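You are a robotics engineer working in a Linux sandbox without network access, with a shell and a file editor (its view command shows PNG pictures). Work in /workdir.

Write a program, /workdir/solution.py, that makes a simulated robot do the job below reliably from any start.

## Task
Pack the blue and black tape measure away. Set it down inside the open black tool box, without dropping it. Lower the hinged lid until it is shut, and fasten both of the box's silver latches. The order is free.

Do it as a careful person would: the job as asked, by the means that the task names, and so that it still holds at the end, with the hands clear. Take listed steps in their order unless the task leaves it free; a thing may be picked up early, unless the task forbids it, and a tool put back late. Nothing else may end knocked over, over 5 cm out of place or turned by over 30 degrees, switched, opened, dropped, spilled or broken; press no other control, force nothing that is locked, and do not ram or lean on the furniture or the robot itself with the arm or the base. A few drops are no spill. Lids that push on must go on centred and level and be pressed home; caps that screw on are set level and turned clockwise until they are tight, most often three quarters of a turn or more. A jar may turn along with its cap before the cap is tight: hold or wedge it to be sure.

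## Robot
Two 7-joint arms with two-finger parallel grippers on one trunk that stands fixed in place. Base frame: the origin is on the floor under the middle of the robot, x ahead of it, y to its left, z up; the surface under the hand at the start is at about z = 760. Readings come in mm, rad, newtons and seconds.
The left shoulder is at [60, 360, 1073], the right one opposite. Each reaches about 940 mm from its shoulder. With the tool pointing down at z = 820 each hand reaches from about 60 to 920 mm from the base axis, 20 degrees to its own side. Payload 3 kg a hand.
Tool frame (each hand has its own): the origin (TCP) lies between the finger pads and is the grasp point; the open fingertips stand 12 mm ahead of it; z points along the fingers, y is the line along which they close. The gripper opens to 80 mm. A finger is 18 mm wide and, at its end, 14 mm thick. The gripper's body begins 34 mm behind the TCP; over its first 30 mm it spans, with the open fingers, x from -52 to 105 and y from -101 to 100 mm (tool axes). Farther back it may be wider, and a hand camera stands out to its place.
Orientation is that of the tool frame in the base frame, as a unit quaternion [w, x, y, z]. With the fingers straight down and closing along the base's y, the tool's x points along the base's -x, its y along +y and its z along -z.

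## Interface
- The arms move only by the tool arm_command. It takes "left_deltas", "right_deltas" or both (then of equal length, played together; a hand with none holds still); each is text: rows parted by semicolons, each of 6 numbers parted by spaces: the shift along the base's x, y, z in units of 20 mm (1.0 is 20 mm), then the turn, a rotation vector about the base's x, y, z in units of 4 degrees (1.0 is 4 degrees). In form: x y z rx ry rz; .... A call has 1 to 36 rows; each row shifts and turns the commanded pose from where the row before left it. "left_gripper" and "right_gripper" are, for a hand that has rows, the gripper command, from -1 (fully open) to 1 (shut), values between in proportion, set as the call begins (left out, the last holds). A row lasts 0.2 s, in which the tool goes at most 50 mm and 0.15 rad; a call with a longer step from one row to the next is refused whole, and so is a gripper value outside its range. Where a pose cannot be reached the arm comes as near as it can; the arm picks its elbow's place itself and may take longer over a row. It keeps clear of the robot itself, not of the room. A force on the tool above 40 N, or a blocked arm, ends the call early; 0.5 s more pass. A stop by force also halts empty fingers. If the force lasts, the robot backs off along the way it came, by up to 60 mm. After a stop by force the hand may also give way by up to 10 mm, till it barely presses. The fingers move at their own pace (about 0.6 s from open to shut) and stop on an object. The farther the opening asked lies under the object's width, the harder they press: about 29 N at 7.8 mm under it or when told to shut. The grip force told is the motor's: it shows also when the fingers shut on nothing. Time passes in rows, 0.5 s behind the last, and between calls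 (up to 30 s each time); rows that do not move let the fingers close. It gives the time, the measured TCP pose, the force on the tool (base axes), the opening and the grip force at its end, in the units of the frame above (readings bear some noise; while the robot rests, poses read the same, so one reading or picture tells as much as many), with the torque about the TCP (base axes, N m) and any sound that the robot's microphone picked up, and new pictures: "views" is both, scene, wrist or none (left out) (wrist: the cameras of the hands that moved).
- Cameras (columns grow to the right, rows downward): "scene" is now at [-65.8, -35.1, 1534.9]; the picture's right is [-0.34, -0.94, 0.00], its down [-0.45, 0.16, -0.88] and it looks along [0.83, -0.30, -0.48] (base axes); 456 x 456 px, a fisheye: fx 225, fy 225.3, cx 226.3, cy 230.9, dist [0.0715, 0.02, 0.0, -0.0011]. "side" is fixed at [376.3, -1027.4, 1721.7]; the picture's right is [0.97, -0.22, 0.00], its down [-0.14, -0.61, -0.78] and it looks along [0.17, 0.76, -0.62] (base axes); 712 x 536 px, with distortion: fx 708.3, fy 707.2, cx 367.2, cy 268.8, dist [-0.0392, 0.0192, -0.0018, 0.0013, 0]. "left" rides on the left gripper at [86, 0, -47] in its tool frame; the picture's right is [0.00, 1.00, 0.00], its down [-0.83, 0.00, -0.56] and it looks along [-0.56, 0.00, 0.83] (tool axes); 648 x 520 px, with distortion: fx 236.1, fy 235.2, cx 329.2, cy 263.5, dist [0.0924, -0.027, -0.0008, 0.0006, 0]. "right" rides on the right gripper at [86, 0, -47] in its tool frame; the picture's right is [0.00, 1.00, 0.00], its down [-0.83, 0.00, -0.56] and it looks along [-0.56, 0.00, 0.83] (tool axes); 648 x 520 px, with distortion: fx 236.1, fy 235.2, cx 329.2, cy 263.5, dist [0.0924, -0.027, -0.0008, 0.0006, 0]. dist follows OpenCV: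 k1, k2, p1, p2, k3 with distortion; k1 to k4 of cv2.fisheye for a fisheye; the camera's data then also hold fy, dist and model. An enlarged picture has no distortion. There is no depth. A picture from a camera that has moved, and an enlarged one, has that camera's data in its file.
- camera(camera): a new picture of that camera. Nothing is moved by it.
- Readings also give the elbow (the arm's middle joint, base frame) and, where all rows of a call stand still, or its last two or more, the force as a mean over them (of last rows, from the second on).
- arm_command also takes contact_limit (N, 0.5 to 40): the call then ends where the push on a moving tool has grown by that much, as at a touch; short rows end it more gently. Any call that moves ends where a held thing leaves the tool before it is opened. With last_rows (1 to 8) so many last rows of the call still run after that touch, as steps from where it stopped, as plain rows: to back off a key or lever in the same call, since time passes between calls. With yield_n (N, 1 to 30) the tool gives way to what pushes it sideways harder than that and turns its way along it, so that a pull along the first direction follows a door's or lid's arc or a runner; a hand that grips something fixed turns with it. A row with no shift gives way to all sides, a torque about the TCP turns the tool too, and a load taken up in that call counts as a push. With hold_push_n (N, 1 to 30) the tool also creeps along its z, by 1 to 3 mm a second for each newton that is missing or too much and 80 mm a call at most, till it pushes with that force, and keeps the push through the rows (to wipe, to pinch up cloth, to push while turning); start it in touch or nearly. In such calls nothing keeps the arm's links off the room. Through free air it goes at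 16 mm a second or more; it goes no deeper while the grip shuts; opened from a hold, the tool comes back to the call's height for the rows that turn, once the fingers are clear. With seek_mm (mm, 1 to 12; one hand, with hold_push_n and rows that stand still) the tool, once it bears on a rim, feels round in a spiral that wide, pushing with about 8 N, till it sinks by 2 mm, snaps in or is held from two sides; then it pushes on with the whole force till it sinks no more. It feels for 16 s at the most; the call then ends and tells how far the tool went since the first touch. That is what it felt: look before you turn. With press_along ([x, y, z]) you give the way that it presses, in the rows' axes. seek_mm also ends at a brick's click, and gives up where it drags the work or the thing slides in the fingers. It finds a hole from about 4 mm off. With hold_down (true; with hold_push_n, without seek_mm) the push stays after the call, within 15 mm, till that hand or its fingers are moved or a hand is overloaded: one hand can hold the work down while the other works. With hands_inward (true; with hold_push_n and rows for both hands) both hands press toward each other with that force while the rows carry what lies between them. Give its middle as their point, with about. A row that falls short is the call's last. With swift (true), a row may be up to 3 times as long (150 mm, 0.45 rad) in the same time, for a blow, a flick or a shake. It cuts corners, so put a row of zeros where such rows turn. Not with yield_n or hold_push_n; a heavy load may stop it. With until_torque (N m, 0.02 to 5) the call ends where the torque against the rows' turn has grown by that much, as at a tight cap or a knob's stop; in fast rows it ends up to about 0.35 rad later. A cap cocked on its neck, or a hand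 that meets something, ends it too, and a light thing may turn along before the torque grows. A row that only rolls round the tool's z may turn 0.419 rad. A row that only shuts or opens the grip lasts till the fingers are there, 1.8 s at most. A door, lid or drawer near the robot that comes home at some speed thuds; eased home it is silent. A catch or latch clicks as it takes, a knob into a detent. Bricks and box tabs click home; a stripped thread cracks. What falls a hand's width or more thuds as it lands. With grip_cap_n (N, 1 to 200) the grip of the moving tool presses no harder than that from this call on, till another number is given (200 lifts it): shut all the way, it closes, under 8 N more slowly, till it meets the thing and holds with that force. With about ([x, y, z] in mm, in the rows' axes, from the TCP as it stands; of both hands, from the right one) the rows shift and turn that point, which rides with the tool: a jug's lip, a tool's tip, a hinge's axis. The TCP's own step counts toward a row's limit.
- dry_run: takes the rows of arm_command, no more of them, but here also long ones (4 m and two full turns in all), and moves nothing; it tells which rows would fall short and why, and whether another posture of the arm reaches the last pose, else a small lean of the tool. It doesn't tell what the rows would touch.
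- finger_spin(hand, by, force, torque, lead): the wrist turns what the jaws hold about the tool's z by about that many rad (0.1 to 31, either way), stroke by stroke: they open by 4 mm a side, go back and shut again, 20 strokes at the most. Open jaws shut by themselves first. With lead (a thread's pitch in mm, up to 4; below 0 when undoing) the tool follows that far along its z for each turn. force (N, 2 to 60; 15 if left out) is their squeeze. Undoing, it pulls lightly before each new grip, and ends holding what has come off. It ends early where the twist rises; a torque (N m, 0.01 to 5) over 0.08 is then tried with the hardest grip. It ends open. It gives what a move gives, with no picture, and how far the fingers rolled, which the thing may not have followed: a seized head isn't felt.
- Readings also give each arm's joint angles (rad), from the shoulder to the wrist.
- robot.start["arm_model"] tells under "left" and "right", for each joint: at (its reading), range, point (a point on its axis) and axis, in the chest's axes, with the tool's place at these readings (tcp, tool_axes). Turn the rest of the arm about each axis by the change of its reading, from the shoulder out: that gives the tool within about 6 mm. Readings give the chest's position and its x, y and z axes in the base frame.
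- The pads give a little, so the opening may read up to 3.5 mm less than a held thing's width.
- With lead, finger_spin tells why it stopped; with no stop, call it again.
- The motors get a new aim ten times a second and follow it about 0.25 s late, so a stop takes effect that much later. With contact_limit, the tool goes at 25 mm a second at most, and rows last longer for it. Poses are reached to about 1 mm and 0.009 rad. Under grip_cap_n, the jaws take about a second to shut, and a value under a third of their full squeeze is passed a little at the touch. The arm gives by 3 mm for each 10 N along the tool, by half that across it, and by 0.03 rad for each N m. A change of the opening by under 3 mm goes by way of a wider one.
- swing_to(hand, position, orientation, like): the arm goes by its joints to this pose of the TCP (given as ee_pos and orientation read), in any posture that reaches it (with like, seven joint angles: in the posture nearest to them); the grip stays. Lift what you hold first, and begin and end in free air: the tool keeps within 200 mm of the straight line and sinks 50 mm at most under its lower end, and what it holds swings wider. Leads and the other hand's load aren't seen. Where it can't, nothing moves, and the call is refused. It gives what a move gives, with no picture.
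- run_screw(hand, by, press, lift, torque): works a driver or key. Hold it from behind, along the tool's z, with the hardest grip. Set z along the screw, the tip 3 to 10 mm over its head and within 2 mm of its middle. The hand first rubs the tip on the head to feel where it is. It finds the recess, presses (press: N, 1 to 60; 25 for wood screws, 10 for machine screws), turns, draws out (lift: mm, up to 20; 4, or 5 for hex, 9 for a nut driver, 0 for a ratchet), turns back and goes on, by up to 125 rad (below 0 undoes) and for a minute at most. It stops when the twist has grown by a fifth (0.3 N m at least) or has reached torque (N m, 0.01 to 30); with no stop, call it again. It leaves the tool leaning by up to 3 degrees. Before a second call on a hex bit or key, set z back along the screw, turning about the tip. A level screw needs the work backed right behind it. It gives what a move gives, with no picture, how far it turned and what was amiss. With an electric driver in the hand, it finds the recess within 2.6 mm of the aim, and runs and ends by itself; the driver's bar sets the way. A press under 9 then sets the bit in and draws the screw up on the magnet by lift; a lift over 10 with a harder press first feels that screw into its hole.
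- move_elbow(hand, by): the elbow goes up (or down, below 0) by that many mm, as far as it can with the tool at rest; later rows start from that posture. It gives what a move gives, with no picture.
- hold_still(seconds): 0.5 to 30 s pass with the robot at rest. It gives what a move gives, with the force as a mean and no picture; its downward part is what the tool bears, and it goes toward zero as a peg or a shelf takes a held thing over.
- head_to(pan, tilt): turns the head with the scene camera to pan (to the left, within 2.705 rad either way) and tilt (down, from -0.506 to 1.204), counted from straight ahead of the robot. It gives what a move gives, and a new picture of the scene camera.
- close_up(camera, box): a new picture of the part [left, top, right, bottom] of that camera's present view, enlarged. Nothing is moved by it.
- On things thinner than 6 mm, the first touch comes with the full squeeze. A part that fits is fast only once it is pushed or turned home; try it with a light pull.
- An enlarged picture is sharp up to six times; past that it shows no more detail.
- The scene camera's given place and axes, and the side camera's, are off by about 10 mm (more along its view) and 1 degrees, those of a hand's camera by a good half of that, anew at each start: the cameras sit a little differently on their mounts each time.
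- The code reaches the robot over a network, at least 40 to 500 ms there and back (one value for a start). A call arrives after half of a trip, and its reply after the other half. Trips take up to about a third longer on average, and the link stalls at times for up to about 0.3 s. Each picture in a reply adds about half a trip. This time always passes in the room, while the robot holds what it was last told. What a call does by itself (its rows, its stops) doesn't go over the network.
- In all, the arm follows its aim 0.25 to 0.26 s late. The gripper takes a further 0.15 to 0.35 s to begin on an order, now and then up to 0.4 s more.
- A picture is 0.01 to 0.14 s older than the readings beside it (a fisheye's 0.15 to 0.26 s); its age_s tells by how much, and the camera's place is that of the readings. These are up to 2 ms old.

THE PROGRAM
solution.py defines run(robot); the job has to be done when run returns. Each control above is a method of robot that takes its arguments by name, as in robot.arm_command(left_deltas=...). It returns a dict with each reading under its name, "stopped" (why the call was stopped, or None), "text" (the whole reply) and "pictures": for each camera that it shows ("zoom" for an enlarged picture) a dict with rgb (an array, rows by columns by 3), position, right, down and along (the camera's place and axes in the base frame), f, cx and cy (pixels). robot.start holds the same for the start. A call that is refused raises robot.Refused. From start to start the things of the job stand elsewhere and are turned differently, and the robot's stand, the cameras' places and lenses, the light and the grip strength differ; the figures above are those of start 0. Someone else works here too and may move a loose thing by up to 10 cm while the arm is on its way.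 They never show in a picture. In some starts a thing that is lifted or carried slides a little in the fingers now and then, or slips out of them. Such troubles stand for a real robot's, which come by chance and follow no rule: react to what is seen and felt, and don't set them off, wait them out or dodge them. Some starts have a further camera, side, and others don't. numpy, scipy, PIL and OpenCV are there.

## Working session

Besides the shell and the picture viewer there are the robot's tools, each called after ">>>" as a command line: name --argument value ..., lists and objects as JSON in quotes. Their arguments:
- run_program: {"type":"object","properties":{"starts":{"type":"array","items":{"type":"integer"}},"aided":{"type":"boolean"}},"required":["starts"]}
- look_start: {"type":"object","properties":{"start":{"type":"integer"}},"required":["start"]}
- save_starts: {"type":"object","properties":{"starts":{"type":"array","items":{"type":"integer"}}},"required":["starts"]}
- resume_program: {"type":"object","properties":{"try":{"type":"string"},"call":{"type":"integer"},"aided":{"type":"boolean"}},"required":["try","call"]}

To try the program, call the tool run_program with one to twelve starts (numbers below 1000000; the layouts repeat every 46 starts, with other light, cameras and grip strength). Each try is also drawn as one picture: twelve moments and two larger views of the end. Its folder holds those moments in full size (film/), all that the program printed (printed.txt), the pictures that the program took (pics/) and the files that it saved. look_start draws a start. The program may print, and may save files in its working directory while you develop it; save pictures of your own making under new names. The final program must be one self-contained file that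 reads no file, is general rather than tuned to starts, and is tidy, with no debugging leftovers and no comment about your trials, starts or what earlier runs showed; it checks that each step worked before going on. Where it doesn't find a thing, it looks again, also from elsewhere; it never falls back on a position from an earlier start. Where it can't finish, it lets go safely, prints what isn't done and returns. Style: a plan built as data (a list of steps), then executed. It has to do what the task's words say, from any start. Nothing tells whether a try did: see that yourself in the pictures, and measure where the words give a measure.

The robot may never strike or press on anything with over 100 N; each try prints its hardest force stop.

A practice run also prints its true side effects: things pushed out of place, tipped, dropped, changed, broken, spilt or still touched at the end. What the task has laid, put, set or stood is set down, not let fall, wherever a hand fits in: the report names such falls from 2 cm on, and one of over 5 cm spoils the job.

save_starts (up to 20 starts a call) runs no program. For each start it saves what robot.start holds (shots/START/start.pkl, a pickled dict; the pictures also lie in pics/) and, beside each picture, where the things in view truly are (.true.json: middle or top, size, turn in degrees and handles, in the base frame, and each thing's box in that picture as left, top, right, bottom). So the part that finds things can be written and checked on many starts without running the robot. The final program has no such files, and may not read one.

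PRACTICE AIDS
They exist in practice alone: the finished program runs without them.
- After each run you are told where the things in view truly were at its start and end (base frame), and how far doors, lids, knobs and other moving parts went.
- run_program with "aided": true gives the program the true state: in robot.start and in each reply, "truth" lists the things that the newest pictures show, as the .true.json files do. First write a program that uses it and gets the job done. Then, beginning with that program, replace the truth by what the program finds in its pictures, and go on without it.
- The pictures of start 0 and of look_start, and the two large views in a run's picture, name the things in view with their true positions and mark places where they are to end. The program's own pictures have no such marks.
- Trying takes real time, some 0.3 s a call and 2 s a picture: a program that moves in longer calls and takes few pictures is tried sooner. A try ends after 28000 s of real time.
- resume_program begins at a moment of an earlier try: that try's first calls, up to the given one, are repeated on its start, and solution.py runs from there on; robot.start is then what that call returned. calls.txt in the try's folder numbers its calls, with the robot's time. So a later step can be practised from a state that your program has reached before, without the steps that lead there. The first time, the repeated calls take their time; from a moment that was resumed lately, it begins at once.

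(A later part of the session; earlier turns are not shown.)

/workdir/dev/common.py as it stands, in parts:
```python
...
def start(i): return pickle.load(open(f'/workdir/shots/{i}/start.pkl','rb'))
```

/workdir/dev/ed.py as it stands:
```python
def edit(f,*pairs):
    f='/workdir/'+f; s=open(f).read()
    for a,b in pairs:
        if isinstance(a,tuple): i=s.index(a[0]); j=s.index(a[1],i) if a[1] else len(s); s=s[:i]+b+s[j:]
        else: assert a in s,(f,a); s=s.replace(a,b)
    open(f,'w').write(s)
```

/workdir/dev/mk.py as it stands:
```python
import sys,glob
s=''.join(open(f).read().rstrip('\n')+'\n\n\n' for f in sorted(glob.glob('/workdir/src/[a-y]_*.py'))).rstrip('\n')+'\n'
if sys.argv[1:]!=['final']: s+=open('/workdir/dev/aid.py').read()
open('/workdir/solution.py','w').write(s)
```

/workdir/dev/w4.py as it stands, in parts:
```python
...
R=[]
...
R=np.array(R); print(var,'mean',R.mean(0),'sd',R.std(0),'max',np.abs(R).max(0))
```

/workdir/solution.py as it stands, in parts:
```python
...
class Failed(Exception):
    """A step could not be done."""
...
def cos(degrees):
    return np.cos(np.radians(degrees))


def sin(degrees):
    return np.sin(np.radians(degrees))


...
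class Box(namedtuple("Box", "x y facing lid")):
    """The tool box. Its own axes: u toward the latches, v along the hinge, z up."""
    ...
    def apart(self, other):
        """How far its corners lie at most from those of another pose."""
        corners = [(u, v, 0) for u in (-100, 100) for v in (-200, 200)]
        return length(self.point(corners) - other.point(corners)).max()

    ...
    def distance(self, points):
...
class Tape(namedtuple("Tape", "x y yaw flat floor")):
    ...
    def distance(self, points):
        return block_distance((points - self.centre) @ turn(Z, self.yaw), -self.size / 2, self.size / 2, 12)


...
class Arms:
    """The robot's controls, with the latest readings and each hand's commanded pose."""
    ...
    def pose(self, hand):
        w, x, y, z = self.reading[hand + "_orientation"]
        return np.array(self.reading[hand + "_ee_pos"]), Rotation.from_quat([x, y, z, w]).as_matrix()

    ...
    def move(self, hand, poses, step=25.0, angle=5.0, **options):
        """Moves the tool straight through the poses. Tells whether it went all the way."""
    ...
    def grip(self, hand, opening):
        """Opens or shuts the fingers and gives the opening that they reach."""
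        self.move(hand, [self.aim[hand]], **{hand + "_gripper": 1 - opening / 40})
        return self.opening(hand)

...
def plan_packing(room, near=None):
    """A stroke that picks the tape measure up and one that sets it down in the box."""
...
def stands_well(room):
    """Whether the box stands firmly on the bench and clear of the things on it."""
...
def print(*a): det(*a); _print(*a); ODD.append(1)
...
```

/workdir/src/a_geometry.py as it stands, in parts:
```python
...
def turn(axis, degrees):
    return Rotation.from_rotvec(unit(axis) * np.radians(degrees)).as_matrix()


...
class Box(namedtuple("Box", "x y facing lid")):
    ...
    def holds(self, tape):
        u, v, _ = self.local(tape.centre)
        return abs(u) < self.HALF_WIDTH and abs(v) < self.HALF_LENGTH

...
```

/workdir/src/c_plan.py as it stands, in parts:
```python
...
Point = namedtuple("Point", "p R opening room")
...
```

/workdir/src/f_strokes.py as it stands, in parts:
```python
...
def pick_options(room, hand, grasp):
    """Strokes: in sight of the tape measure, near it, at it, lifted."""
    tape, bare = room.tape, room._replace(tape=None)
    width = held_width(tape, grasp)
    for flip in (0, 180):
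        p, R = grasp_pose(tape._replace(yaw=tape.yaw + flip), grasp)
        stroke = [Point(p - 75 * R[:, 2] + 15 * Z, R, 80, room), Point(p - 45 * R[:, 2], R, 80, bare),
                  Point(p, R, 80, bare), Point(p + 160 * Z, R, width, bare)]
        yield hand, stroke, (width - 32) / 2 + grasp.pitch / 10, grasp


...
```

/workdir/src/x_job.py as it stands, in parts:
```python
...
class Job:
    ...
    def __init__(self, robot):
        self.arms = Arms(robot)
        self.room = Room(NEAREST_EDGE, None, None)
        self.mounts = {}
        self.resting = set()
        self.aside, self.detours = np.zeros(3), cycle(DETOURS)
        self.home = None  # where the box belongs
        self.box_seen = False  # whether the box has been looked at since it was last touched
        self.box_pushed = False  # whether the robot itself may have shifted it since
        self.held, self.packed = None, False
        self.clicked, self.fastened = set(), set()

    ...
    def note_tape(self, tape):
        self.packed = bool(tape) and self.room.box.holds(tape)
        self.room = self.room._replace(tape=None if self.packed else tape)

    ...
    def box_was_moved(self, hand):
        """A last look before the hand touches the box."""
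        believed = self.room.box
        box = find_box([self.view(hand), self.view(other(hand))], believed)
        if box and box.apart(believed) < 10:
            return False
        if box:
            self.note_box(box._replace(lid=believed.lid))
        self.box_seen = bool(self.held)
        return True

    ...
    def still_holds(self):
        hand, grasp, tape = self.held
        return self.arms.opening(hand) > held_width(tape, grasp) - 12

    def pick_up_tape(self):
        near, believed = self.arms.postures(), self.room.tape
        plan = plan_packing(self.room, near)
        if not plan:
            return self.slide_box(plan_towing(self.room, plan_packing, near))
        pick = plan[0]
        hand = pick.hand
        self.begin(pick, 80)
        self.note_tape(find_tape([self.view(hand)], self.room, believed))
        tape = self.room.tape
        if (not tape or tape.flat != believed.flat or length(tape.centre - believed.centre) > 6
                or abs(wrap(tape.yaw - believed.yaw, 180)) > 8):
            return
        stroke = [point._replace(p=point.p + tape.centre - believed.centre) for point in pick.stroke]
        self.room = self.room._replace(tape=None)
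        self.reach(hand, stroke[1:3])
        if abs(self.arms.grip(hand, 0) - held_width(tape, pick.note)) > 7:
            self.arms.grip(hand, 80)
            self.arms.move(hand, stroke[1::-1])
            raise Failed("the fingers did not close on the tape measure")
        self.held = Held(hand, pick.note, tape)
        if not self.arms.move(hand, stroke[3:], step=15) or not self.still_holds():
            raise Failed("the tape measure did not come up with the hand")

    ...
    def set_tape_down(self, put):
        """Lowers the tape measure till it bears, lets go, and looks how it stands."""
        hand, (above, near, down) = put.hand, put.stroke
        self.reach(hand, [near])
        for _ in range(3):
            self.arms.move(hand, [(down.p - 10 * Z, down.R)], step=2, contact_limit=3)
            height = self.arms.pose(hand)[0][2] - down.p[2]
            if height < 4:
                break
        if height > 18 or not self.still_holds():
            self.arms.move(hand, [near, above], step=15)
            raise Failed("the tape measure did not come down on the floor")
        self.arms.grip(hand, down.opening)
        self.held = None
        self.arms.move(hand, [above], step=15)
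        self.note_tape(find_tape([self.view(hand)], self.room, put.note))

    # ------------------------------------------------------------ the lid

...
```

View /workdir/runs/031_start134/film.png

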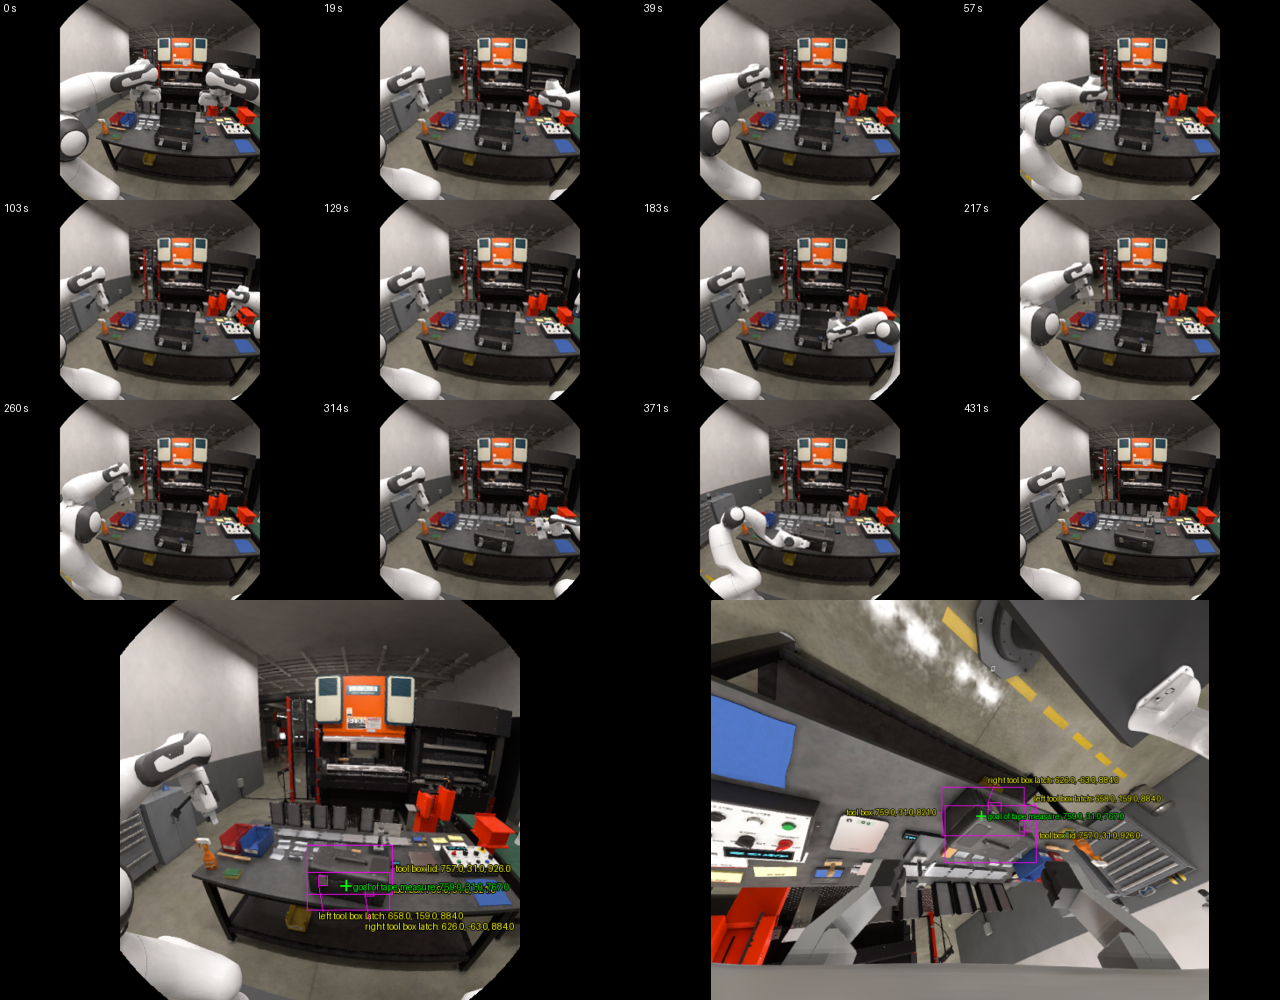

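```bash
cd /workdir && python3 - <<'EOF'
exec(open('/workdir/dev/ed.py').read())
edit('src/x_job.py',
('''        self.held, self.packed = None, False
''','''        self.alarms = 0  # how many last looks in a row have not shown it where it was believed to be
        self.held, self.packed = None, False
'''),
('''        """A last look before the hand touches the box."""
''','''        """A last look before the hand touches the box. It is trusted less if it keeps telling of a move."""
'''),
('''        if box and box.apart(believed) < 10:
            return False
''','''        if (box.apart(believed) if box else 20) < 10 + 8 * self.alarms:
            self.alarms = 0
            return False
        self.alarms += 1
'''))
edit('dev/mk.py',("open('/workdir/solution.py','w')","if len(sys.argv)>2: s+='\\nMODES='+repr(sys.argv[2].split(','))+'\\n'+open('/workdir/dev/inj.py').read()\nopen('/workdir/solution.py','w')"))
EOF
cat > dev/inj.py <<'EOF'
# ======== DEV: faults injected to exercise the recovery
RNG=[None]; DONE=set()
def once(k):
    if k in MODES and k not in DONE: DONE.add(k); return True
def offs():
    a,r=RNG[0].uniform(0,360),RNG[0].uniform(40,100); return r*cos(a),r*sin(a)
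def fake_tape(job):
    for _ in range(200):
        dx,dy=offs(); t=job.room.tape; t=t._replace(x=t.x+dx,y=t.y+dy,yaw=t.yaw+RNG[0].uniform(-40,40))
        if job.room.box.distance(t.centre)>70 and job.room.edge+50<t.x<job.room.edge+250 and plan_packing(job.room._replace(tape=t)): break
    print('INJ tape',round(dx),round(dy)); job.room=job.room._replace(tape=t)
def fake_box(job,tag):
    for _ in range(200):
        dx,dy=offs(); b=job.room.box; d=np.array([dx,dy,RNG[0].uniform(-10,10),0]); b=Box(*(np.array(b)+d))
        if stands_well(job.room._replace(box=b)) and job.room.edge+90<b.x<job.room.edge+180: break
    print('INJ box',tag,d); job.room=job.room._replace(box=b); job.home=Box(*(np.array(job.home)+d))
def before(name,f):
    g=getattr(Job,name)
    def h(self,*a): f(self); return g(self,*a)
    h.__name__=name; setattr(Job,name,h); return h
ACT={'pick the tape measure up':before('pick_up_tape',lambda j:(once('tape') and fake_tape(j),once('box0') and fake_box(j,0))),
     'set the tape measure down in the box':before('pack_tape',lambda j:(once('box1') and fake_box(j,1),once('drophigh') and drop(j.arms,j.held.hand))),
     'lower the lid':before('lower_lid',lambda j:once('box2') and fake_box(j,2)),
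     'fasten both latches':before('fasten_latches',lambda j:once('box3') and fake_box(j,3))}
PLAN=[s._replace(act=ACT.get(s.name,s.act)) for s in PLAN]
def drop(arms,hand):
    print('INJ drop',arms.pose(hand)[0]); arms.grip(hand,80); arms.grip(hand,0); raise Failed('injected slip')
_mv=Arms.move
def mv(self,hand,poses,**k):
    if k.get('step')==15 and _I.stack()[1].function=='pick_up_tape' and once('droplow'):
        _mv(self,hand,[(self.aim[hand][0]+RNG[0].uniform(30,70)*Z,self.aim[hand][1])]); drop(self,hand)
    return _mv(self,hand,poses,**k)
Arms.move=mv
_run2=run
def run(robot):
    RNG[0]=np.random.default_rng(int(abs(sum(robot.start['left_ee_pos']))*10)); _run2(robot)
EOF
python3 dev/mk.py dev tape,drophigh; tail -3 solution.py
```

```text
_run2=run
def run(robot):
    RNG[0]=np.random.default_rng(int(abs(sum(robot.start['left_ee_pos']))*10)); _run2(robot)
```

>>> run_program --starts '[96,97,98,105,108,111,99,119]' --aided true

```text
start 96: the program ran to its end; ended at 481 s after 212 calls; force stops 0; side effects: none; picture: runs/032_start96/film.png
truly, at the start (base frame, mm): tape measure middle [655.0, -432.0, 793.0], turned -98.0 degrees; tool box middle [692.0, 156.0, 821.0], turned -81.0 degrees; tool box lid middle [864.0, 183.0, 978.0], turned to 105.0 degrees (shut 0.0, open 105.0); left tool box latch middle [541.0, 245.0, 855.0], turned to 90.0 degrees (shut 0.0, open 90.0); right tool box latch middle [576.0, 24.0, 855.0], turned to 90.0 degrees (shut 0.0, open 90.0)
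truly, at the end (base frame, mm): tape measure middle [678.0, 89.0, 797.0], turned -6.0 degrees; tool box middle [696.0, 157.0, 821.0], turned -81.0 degrees; tool box lid middle [694.0, 157.0, 926.0], turned to -0.0 degrees (shut 0.0, open 105.0); left tool box latch middle [562.0, 250.0, 884.0], turned to 0.0 degrees (shut 0.0, open 90.0); right tool box latch middle [597.0, 28.0, 884.0], turned to 0.0 degrees (shut 0.0, open 90.0)
truly, parts that move: tool box lid turns from 0 (shut) to 105 (open) degrees: 105 at the start, -0 to 105 on the way, -0 at the end; left tool box latch turns from 0 (shut) to 90 (open) degrees: 90 at the start, -0 to 90 on the way, 0 at the end; right tool box latch turns from 0 (shut) to 90 (open) degrees: 90 at the start, 0 to 90 on the way, 0 at the end; degreaser bottle trigger turns from 0 (shut) to 20 (open) degrees: -0 at the start, -0 to -0 on the way, -0 at the end; bend key slides from 0 (shut) to 5 (open) mm: -0 at the start, -0 to -0 on the way, -0 at the end; belt run key slides from 0 (shut) to 5 (open) mm: -0 at the start, -0 to -0 on the way, -0 at the end; parts scale tare button slides from 0 (shut) to 2 (open) mm: -0 at the start, -0 to -0 on the way, -0 at the end; control switch turns from -45 (shut) to 45 (open) degrees: 45 at the start, 45 to 45 on the way, 45 at the end
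INJ tape 89 10
INJ drop [ 654.4 -433.6  961.3]
HEARD 132.6 thud
Could not set the tape measure down in the box: injected slip.
cpu 178 surv pick pick surv pick pack lowe insp fast insp clea

start 97: the program ran to its end; ended at 470 s after 211 calls; force stops 0; side effects: none; picture: runs/032_start97/film.png
truly, at the start (base frame, mm): tape measure middle [862.0, -316.0, 793.0], turned 55.0 degrees; tool box middle [714.0, 65.0, 821.0], turned -92.0 degrees; tool box lid middle [889.0, 60.0, 978.0], turned to 105.0 degrees (shut 0.0, open 105.0); left tool box latch middle [582.0, 180.0, 855.0], turned to 90.0 degrees (shut 0.0, open 90.0); right tool box latch middle [576.0, -44.0, 855.0], turned to 90.0 degrees (shut 0.0, open 90.0)
truly, at the end (base frame, mm): tape measure middle [685.0, 0.0, 797.0], turned 149.0 degrees; tool box middle [717.0, 65.0, 821.0], turned -91.0 degrees; tool box lid middle [714.0, 65.0, 926.0], turned to -0.0 degrees (shut 0.0, open 105.0); left tool box latch middle [600.0, 178.0, 884.0], turned to 0.0 degrees (shut 0.0, open 90.0); right tool box latch middle [597.0, -46.0, 884.0], turned to 0.0 degrees (shut 0.0, open 90.0)
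truly, parts that move: tool box lid turns from 0 (shut) to 105 (open) degrees: 105 at the start, -0 to 105 on the way, -0 at the end; left tool box latch turns from 0 (shut) to 90 (open) degrees: 90 at the start, 0 to 90 on the way, 0 at the end; right tool box latch turns from 0 (shut) to 90 (open) degrees: 90 at the start, 0 to 90 on the way, 0 at the end; degreaser bottle trigger turns from 0 (shut) to 20 (open) degrees: -0 at the start, -0 to -0 on the way, -0 at the end; parts scale tare button slides from 0 (shut) to 2 (open) mm: -0 at the start, -0 to -0 on the way, -0 at the end; bend key slides from 0 (shut) to 5 (open) mm: -0 at the start, -0 to -0 on the way, -0 at the end; control switch turns from -45 (shut) to 45 (open) degrees: 45 at the start, 45 to 45 on the way, 45 at the end; belt run key slides from 0 (shut) to 5 (open) mm: -0 at the start, -0 to -0 on the way, -0 at the end
INJ tape 1 75
INJ drop [ 860.1 -319.   960.7]
HEARD 132.3 thud
Could not set the tape measure down in the box: injected slip.
BOXERR box_was_moved 9 [-4.   3.1  1.   0.6]
cpu 139 surv pick pick surv pick pack lowe insp fast insp clea

start 98: the program ran to its end; ended at 602 s after 227 calls; force stops 0; side effects: none; picture: runs/032_start98/film.png
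truly, at the start (base frame, mm): tape measure middle [712.0, -553.0, 793.0], turned -135.0 degrees; tool box middle [686.0, -143.0, 821.0], turned -71.0 degrees; tool box lid middle [851.0, -86.0, 978.0], turned to 105.0 degrees (shut 0.0, open 105.0); left tool box latch middle [522.0, -81.0, 855.0], turned to 90.0 degrees (shut 0.0, open 90.0); right tool box latch middle [595.0, -293.0, 855.0], turned to 90.0 degrees (shut 0.0, open 90.0)
truly, at the end (base frame, mm): tape measure middle [718.0, -218.0, 797.0], turned -117.0 degrees; tool box middle [691.0, -140.0, 821.0], turned -72.0 degrees; tool box lid middle [689.0, -141.0, 926.0], turned to -0.0 degrees (shut 0.0, open 105.0); left tool box latch middle [544.0, -71.0, 884.0], turned to 0.0 degrees (shut 0.0, open 90.0); right tool box latch middle [615.0, -284.0, 884.0], turned to 0.0 degrees (shut 0.0, open 90.0)
truly, parts that move: tool box lid turns from 0 (shut) to 105 (open) degrees: 105 at the start, -0 to 105 on the way, -0 at the end; left tool box latch turns from 0 (shut) to 90 (open) degrees: 90 at the start, 0 to 90 on the way, 0 at the end; right tool box latch turns from 0 (shut) to 90 (open) degrees: 90 at the start, 0 to 90 on the way, 0 at the end; degreaser bottle trigger turns from 0 (shut) to 20 (open) degrees: -0 at the start, -0 to -0 on the way, -0 at the end; bend key slides from 0 (shut) to 5 (open) mm: -0 at the start, -0 to -0 on the way, -0 at the end; belt run key slides from 0 (shut) to 5 (open) mm: -0 at the start, -0 to -0 on the way, -0 at the end; parts scale tare button slides from 0 (shut) to 2 (open) mm: -0 at the start, -0 to -0 on the way, -0 at the end; belt stop key slides from 0 (shut) to 5 (open) mm: -0 at the start, -0 to -0 on the way, -0 at the end
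INJ tape -4 -67
TAPEERR pick_up_tape 2 [  11.5   -4.8 -128.2    0. ]
INJ drop [ 709.3 -551.9  961.1]
HEARD 178.7 thud
Could not set the tape measure down in the box: injected slip.
cpu 174 surv pick pick pick surv pick pack lowe insp fast insp clea

start 105: the program ran to its end; ended at 525 s after 211 calls; force stops 0; side effects: none; picture: runs/032_start105/film.png
truly, at the start (base frame, mm): tape measure middle [612.0, -266.0, 793.0], turned -140.0 degrees; tool box middle [684.0, 64.0, 821.0], turned -72.0 degrees; tool box lid middle [850.0, 117.0, 978.0], turned to 105.0 degrees (shut 0.0, open 105.0); left tool box latch middle [521.0, 129.0, 855.0], turned to 90.0 degrees (shut 0.0, open 90.0); right tool box latch middle [590.0, -84.0, 855.0], turned to 90.0 degrees (shut 0.0, open 90.0)
truly, at the end (base frame, mm): tape measure middle [712.0, -14.0, 797.0], turned -118.0 degrees; tool box middle [686.0, 65.0, 821.0], turned -73.0 degrees; tool box lid middle [683.0, 64.0, 926.0], turned to -0.0 degrees (shut 0.0, open 105.0); left tool box latch middle [540.0, 137.0, 884.0], turned to 0.0 degrees (shut 0.0, open 90.0); right tool box latch middle [606.0, -77.0, 884.0], turned to 0.0 degrees (shut 0.0, open 90.0)
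truly, parts that move: tool box lid turns from 0 (shut) to 105 (open) degrees: 105 at the start, -0 to 105 on the way, -0 at the end; left tool box latch turns from 0 (shut) to 90 (open) degrees: 90 at the start, 0 to 90 on the way, 0 at the end; right tool box latch turns from 0 (shut) to 90 (open) degrees: 90 at the start, 0 to 90 on the way, 0 at the end; degreaser bottle trigger turns from 0 (shut) to 20 (open) degrees: -0 at the start, -0 to -0 on the way, -0 at the end; bend key slides from 0 (shut) to 5 (open) mm: -0 at the start, -0 to -0 on the way, -0 at the end; parts scale tare button slides from 0 (shut) to 2 (open) mm: -0 at the start, -0 to -0 on the way, -0 at the end; belt run key slides from 0 (shut) to 5 (open) mm: -0 at the start, -0 to -0 on the way, -0 at the end; control switch turns from -45 (shut) to 45 (open) degrees: 45 at the start, 45 to 45 on the way, 45 at the end
INJ tape 62 -77
INJ drop [ 610.6 -266.4  960.9]
HEARD 148.5 thud
Could not set the tape measure down in the box: injected slip.
cpu 151 surv pick pick surv pick pack lowe insp fast insp clea

start 108: the program ran to its end; ended at 454 s after 208 calls; force stops 0; side effects: none; picture: runs/032_start108/film.png
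truly, at the start (base frame, mm): tape measure middle [605.0, -148.0, 793.0], turned -159.0 degrees; tool box middle [690.0, 114.0, 821.0], turned -100.0 degrees; tool box lid middle [862.0, 85.0, 978.0], turned to 105.0 degrees (shut 0.0, open 105.0); left tool box latch middle [575.0, 247.0, 855.0], turned to 90.0 degrees (shut 0.0, open 90.0); right tool box latch middle [538.0, 26.0, 855.0], turned to 90.0 degrees (shut 0.0, open 90.0)
truly, at the end (base frame, mm): tape measure middle [653.0, 55.0, 797.0], turned -131.0 degrees; tool box middle [693.0, 113.0, 821.0], turned -100.0 degrees; tool box lid middle [690.0, 113.0, 926.0], turned to -0.0 degrees (shut 0.0, open 105.0); left tool box latch middle [595.0, 243.0, 884.0], turned to 0.0 degrees (shut 0.0, open 90.0); right tool box latch middle [558.0, 23.0, 884.0], turned to 0.0 degrees (shut 0.0, open 90.0)
truly, parts that move: tool box lid turns from 0 (shut) to 105 (open) degrees: 105 at the start, -0 to 105 on the way, -0 at the end; left tool box latch turns from 0 (shut) to 90 (open) degrees: 90 at the start, 0 to 90 on the way, 0 at the end; right tool box latch turns from 0 (shut) to 90 (open) degrees: 90 at the start, -0 to 90 on the way, 0 at the end; degreaser bottle trigger turns from 0 (shut) to 20 (open) degrees: -0 at the start, -0 to -0 on the way, -0 at the end; gauge slider slides from 0 (shut) to 98 (open) mm: 0 at the start, 0 to 0 on the way, 0 at the end; parts scale tare button slides from 0 (shut) to 2 (open) mm: -0 at the start, -0 to -0 on the way, -0 at the end
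INJ tape 40 -16
TAPEERR pick_up_tape 2 [  -0.8    4.  -175.9    0. ]
INJ drop [ 605.  -147.8  956.7]
HEARD 128.2 thud
Could not set the tape measure down in the box: injected slip.
BOXERR box_was_moved 12 [-1.7  3.8  1.2  0. ]
cpu 146 surv pick pick surv pick pack lowe insp fast insp clea

start 111: the program ran to its end; ended at 475 s after 217 calls; force stops 0; side effects: none; picture: runs/032_start111/film.png
truly, at the start (base frame, mm): tape measure middle [741.0, -340.0, 793.0], turned 104.0 degrees; tool box middle [706.0, 93.0, 821.0], turned -86.0 degrees; tool box lid middle [880.0, 106.0, 978.0], turned to 105.0 degrees (shut 0.0, open 105.0); left tool box latch middle [563.0, 195.0, 855.0], turned to 90.0 degrees (shut 0.0, open 90.0); right tool box latch middle [580.0, -29.0, 855.0], turned to 90.0 degrees (shut 0.0, open 90.0)
truly, at the end (base frame, mm): tape measure middle [714.0, 6.0, 797.0], turned -131.0 degrees; tool box middle [709.0, 94.0, 821.0], turned -86.0 degrees; tool box lid middle [706.0, 94.0, 926.0], turned to -0.0 degrees (shut 0.0, open 105.0); left tool box latch middle [582.0, 196.0, 884.0], turned to 0.0 degrees (shut 0.0, open 90.0); right tool box latch middle [599.0, -27.0, 884.0], turned to 0.0 degrees (shut 0.0, open 90.0)
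truly, parts that move: tool box lid turns from 0 (shut) to 105 (open) degrees: 105 at the start, -0 to 105 on the way, -0 at the end; left tool box latch turns from 0 (shut) to 90 (open) degrees: 90 at the start, -0 to 90 on the way, 0 at the end; right tool box latch turns from 0 (shut) to 90 (open) degrees: 90 at the start, 0 to 90 on the way, 0 at the end; degreaser bottle trigger turns from 0 (shut) to 20 (open) degrees: -0 at the start, -0 to -0 on the way, -0 at the end; bend key slides from 0 (shut) to 5 (open) mm: -0 at the start, -0 to -0 on the way, -0 at the end; parts scale tare button slides from 0 (shut) to 2 (open) mm: -0 at the start, -0 to -0 on the way, -0 at the end; belt run key slides from 0 (shut) to 5 (open) mm: -0 at the start, -0 to -0 on the way, -0 at the end; control switch turns from -45 (shut) to 45 (open) degrees: 45 at the start, 45 to 45 on the way, 45 at the end
INJ tape 16 -76
INJ drop [ 740.7 -341.7  960.5]
HEARD 130.1 thud
Could not set the tape measure down in the box: injected slip.
cpu 136 surv pick pick surv pick pack lowe insp fast insp clea

start 99: the program ran to its end; ended at 625 s after 279 calls; force stops 0; side effects: none; picture: runs/032_start99/film.png
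truly, at the start (base frame, mm): tape measure middle [570.0, -366.0, 793.0], turned -71.0 degrees; tool box middle [604.0, 0.0, 821.0], turned 92.0 degrees; tool box lid middle [430.0, -7.0, 978.0], turned to 105.0 degrees (shut 0.0, open 105.0); left tool box latch middle [743.0, -107.0, 855.0], turned to 90.0 degrees (shut 0.0, open 90.0); right tool box latch middle [735.0, 117.0, 855.0], turned to 90.0 degrees (shut 0.0, open 90.0)
truly, at the end (base frame, mm): tape measure middle [564.0, -40.0, 797.0], turned -24.0 degrees; tool box middle [603.0, -5.0, 821.0], turned 96.0 degrees; tool box lid middle [605.0, -5.0, 926.0], turned to -0.0 degrees (shut 0.0, open 105.0); left tool box latch middle [732.0, -105.0, 884.0], turned to 0.0 degrees (shut 0.0, open 90.0); right tool box latch middle [709.0, 118.0, 884.0], turned to 0.0 degrees (shut 0.0, open 90.0)
truly, parts that move: tool box lid turns from 0 (shut) to 105 (open) degrees: 105 at the start, -0 to 105 on the way, -0 at the end; left tool box latch turns from 0 (shut) to 90 (open) degrees: 90 at the start, 0 to 90 on the way, 0 at the end; right tool box latch turns from 0 (shut) to 90 (open) degrees: 90 at the start, 0 to 90 on the way, 0 at the end; bend key slides from 0 (shut) to 5 (open) mm: -0 at the start, -0 to -0 on the way, -0 at the end; belt run key slides from 0 (shut) to 5 (open) mm: -0 at the start, -0 to -0 on the way, -0 at the end; parts scale tare button slides from 0 (shut) to 2 (open) mm: -0 at the start, -0 to -0 on the way, -0 at the end; control switch turns from -45 (shut) to 45 (open) degrees: 45 at the start, 45 to 45 on the way, 45 at the end; gauge slider slides from 0 (shut) to 98 (open) mm: 0 at the start, 0 to 0 on the way, 0 at the end
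INJ tape 76 -48
INJ drop [ 571.6 -373.5  959.9]
Could not set the tape measure down in the box: injected slip.
cpu 207 surv pick pick surv pick pack lowe insp fast slid insp fast insp put_ slid insp clea

start 119: the program ran to its end; ended at 588 s after 272 calls; force stops 0; side effects: none; picture: runs/032_start119/film.png
truly, at the start (base frame, mm): tape measure middle [687.0, -174.0, 793.0], turned 78.0 degrees; tool box middle [681.0, 156.0, 821.0], turned 85.0 degrees; tool box lid middle [507.0, 171.0, 978.0], turned to 105.0 degrees (shut 0.0, open 105.0); left tool box latch middle [806.0, 32.0, 855.0], turned to 90.0 degrees (shut 0.0, open 90.0); right tool box latch middle [825.0, 256.0, 855.0], turned to 90.0 degrees (shut 0.0, open 90.0)
truly, at the end (base frame, mm): tape measure middle [642.0, 90.0, 797.0], turned 144.0 degrees; tool box middle [680.0, 153.0, 821.0], turned 84.0 degrees; tool box lid middle [682.0, 152.0, 926.0], turned to -0.0 degrees (shut 0.0, open 105.0); left tool box latch middle [785.0, 29.0, 884.0], turned to 0.0 degrees (shut 0.0, open 90.0); right tool box latch middle [809.0, 252.0, 884.0], turned to 0.0 degrees (shut 0.0, open 90.0)
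truly, parts that move: tool box lid turns from 0 (shut) to 105 (open) degrees: 105 at the start, -0 to 105 on the way, -0 at the end; left tool box latch turns from 0 (shut) to 90 (open) degrees: 90 at the start, 0 to 90 on the way, 0 at the end; right tool box latch turns from 0 (shut) to 90 (open) degrees: 90 at the start, -0 to 90 on the way, 0 at the end; degreaser bottle trigger turns from 0 (shut) to 20 (open) degrees: -0 at the start, -0 to -0 on the way, -0 at the end; bend key slides from 0 (shut) to 5 (open) mm: -0 at the start, -0 to -0 on the way, -0 at the end; belt run key slides from 0 (shut) to 5 (open) mm: -0 at the start, -0 to -0 on the way, -0 at the end; belt stop key slides from 0 (shut) to 5 (open) mm: -0 at the start, -0 to -0 on the way, -0 at the end; counter reset key slides from 0 (shut) to 5 (open) mm: -0 at the start, -0 to -0 on the way, -0 at the end
INJ tape -8 -60
INJ drop [ 686.5 -178.8  959.8]
HEARD 138.2 thud
Could not set the tape measure down in the box: injected slip.
cpu 183 surv pick pick surv pick pack lowe insp fast slid insp fast insp put_ slid insp clea
```

```bash
cd /workdir && grep -h "see tape" runs/032_*/detail.txt | grep -o "tape \[[^]]*\] [^ ]*$" | grep -v "/[01]$"; python3 - <<'EOF'
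exec(open('/workdir/dev/ed.py').read())
edit('src/f_strokes.py',
('''        stroke = [Point(p - 75 * R[:, 2] + 15 * Z, R, 80, room), Point(p - 45 * R[:, 2], R, 80, bare),
''','''        away = 1.7 * Z if room.box.holds(tape) else -R[:, 2]
        stroke = [Point(p + 75 * away + 15 * Z, R, 80, room), Point(p + 45 * away, R, 80, bare),
'''))
edit('src/x_job.py',
('''        self.held, self.packed = None, False
''','''        self.held, self.packed = None, False
        self.regrasps = 3  # tries left to take the tape measure up again if it falls into the box
'''),
('''        self.packed = bool(tape) and self.room.box.holds(tape)
''','''        self.packed = bool(tape) and self.room.box.holds(tape) and not self.regrasps
'''),
('''        plan = plan_packing(self.room, near)
        if not plan:
''','''        plan = plan_packing(self.room, near)
        if self.room.box.holds(believed):
            self.regrasps = self.regrasps - 1 if plan else 0
            if not self.regrasps:
                return self.note_tape(believed)
        if not plan:
'''),
('''        hand, (above, near, down) = put.hand, put.stroke
''','''        hand, (above, near, down) = put.hand, put.stroke
        if not self.still_holds():
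            raise Failed("the tape measure has slipped out of the fingers")
'''),
('''        self.held = None
        self.arms.move(hand, [above], step=15)
''','''        self.held = None
        if self.room.box.holds(put.note):
            self.regrasps = 0
        self.arms.move(hand, [above], step=15)
'''))
edit('dev/inj.py',("def drop(","""before('set_tape_down',lambda j:once('dropbox') and drop(j.arms,j.held.hand))
def tumble(j):
    h=j.held.hand; p,R=j.arms.aim[h]; ax=np.cross(R[:,1],Z)
    for s in (1,-1):
        R2=turn(ax,s*42)@R
        if j.room.box.distance(p-200*R2[:,2])>j.room.box.distance(p-200*(turn(ax,-s*42)@R)[:,2]): j.arms.move(h,[(p-40*Z,R2)])
    drop(j.arms,h)
def drop("""),("once('drophigh') and","once('tumble') and tumble(j),once('drophigh') and"))
EOF
python3 dev/mk.py dev tumble,dropbox
```

```text
(no output)
```

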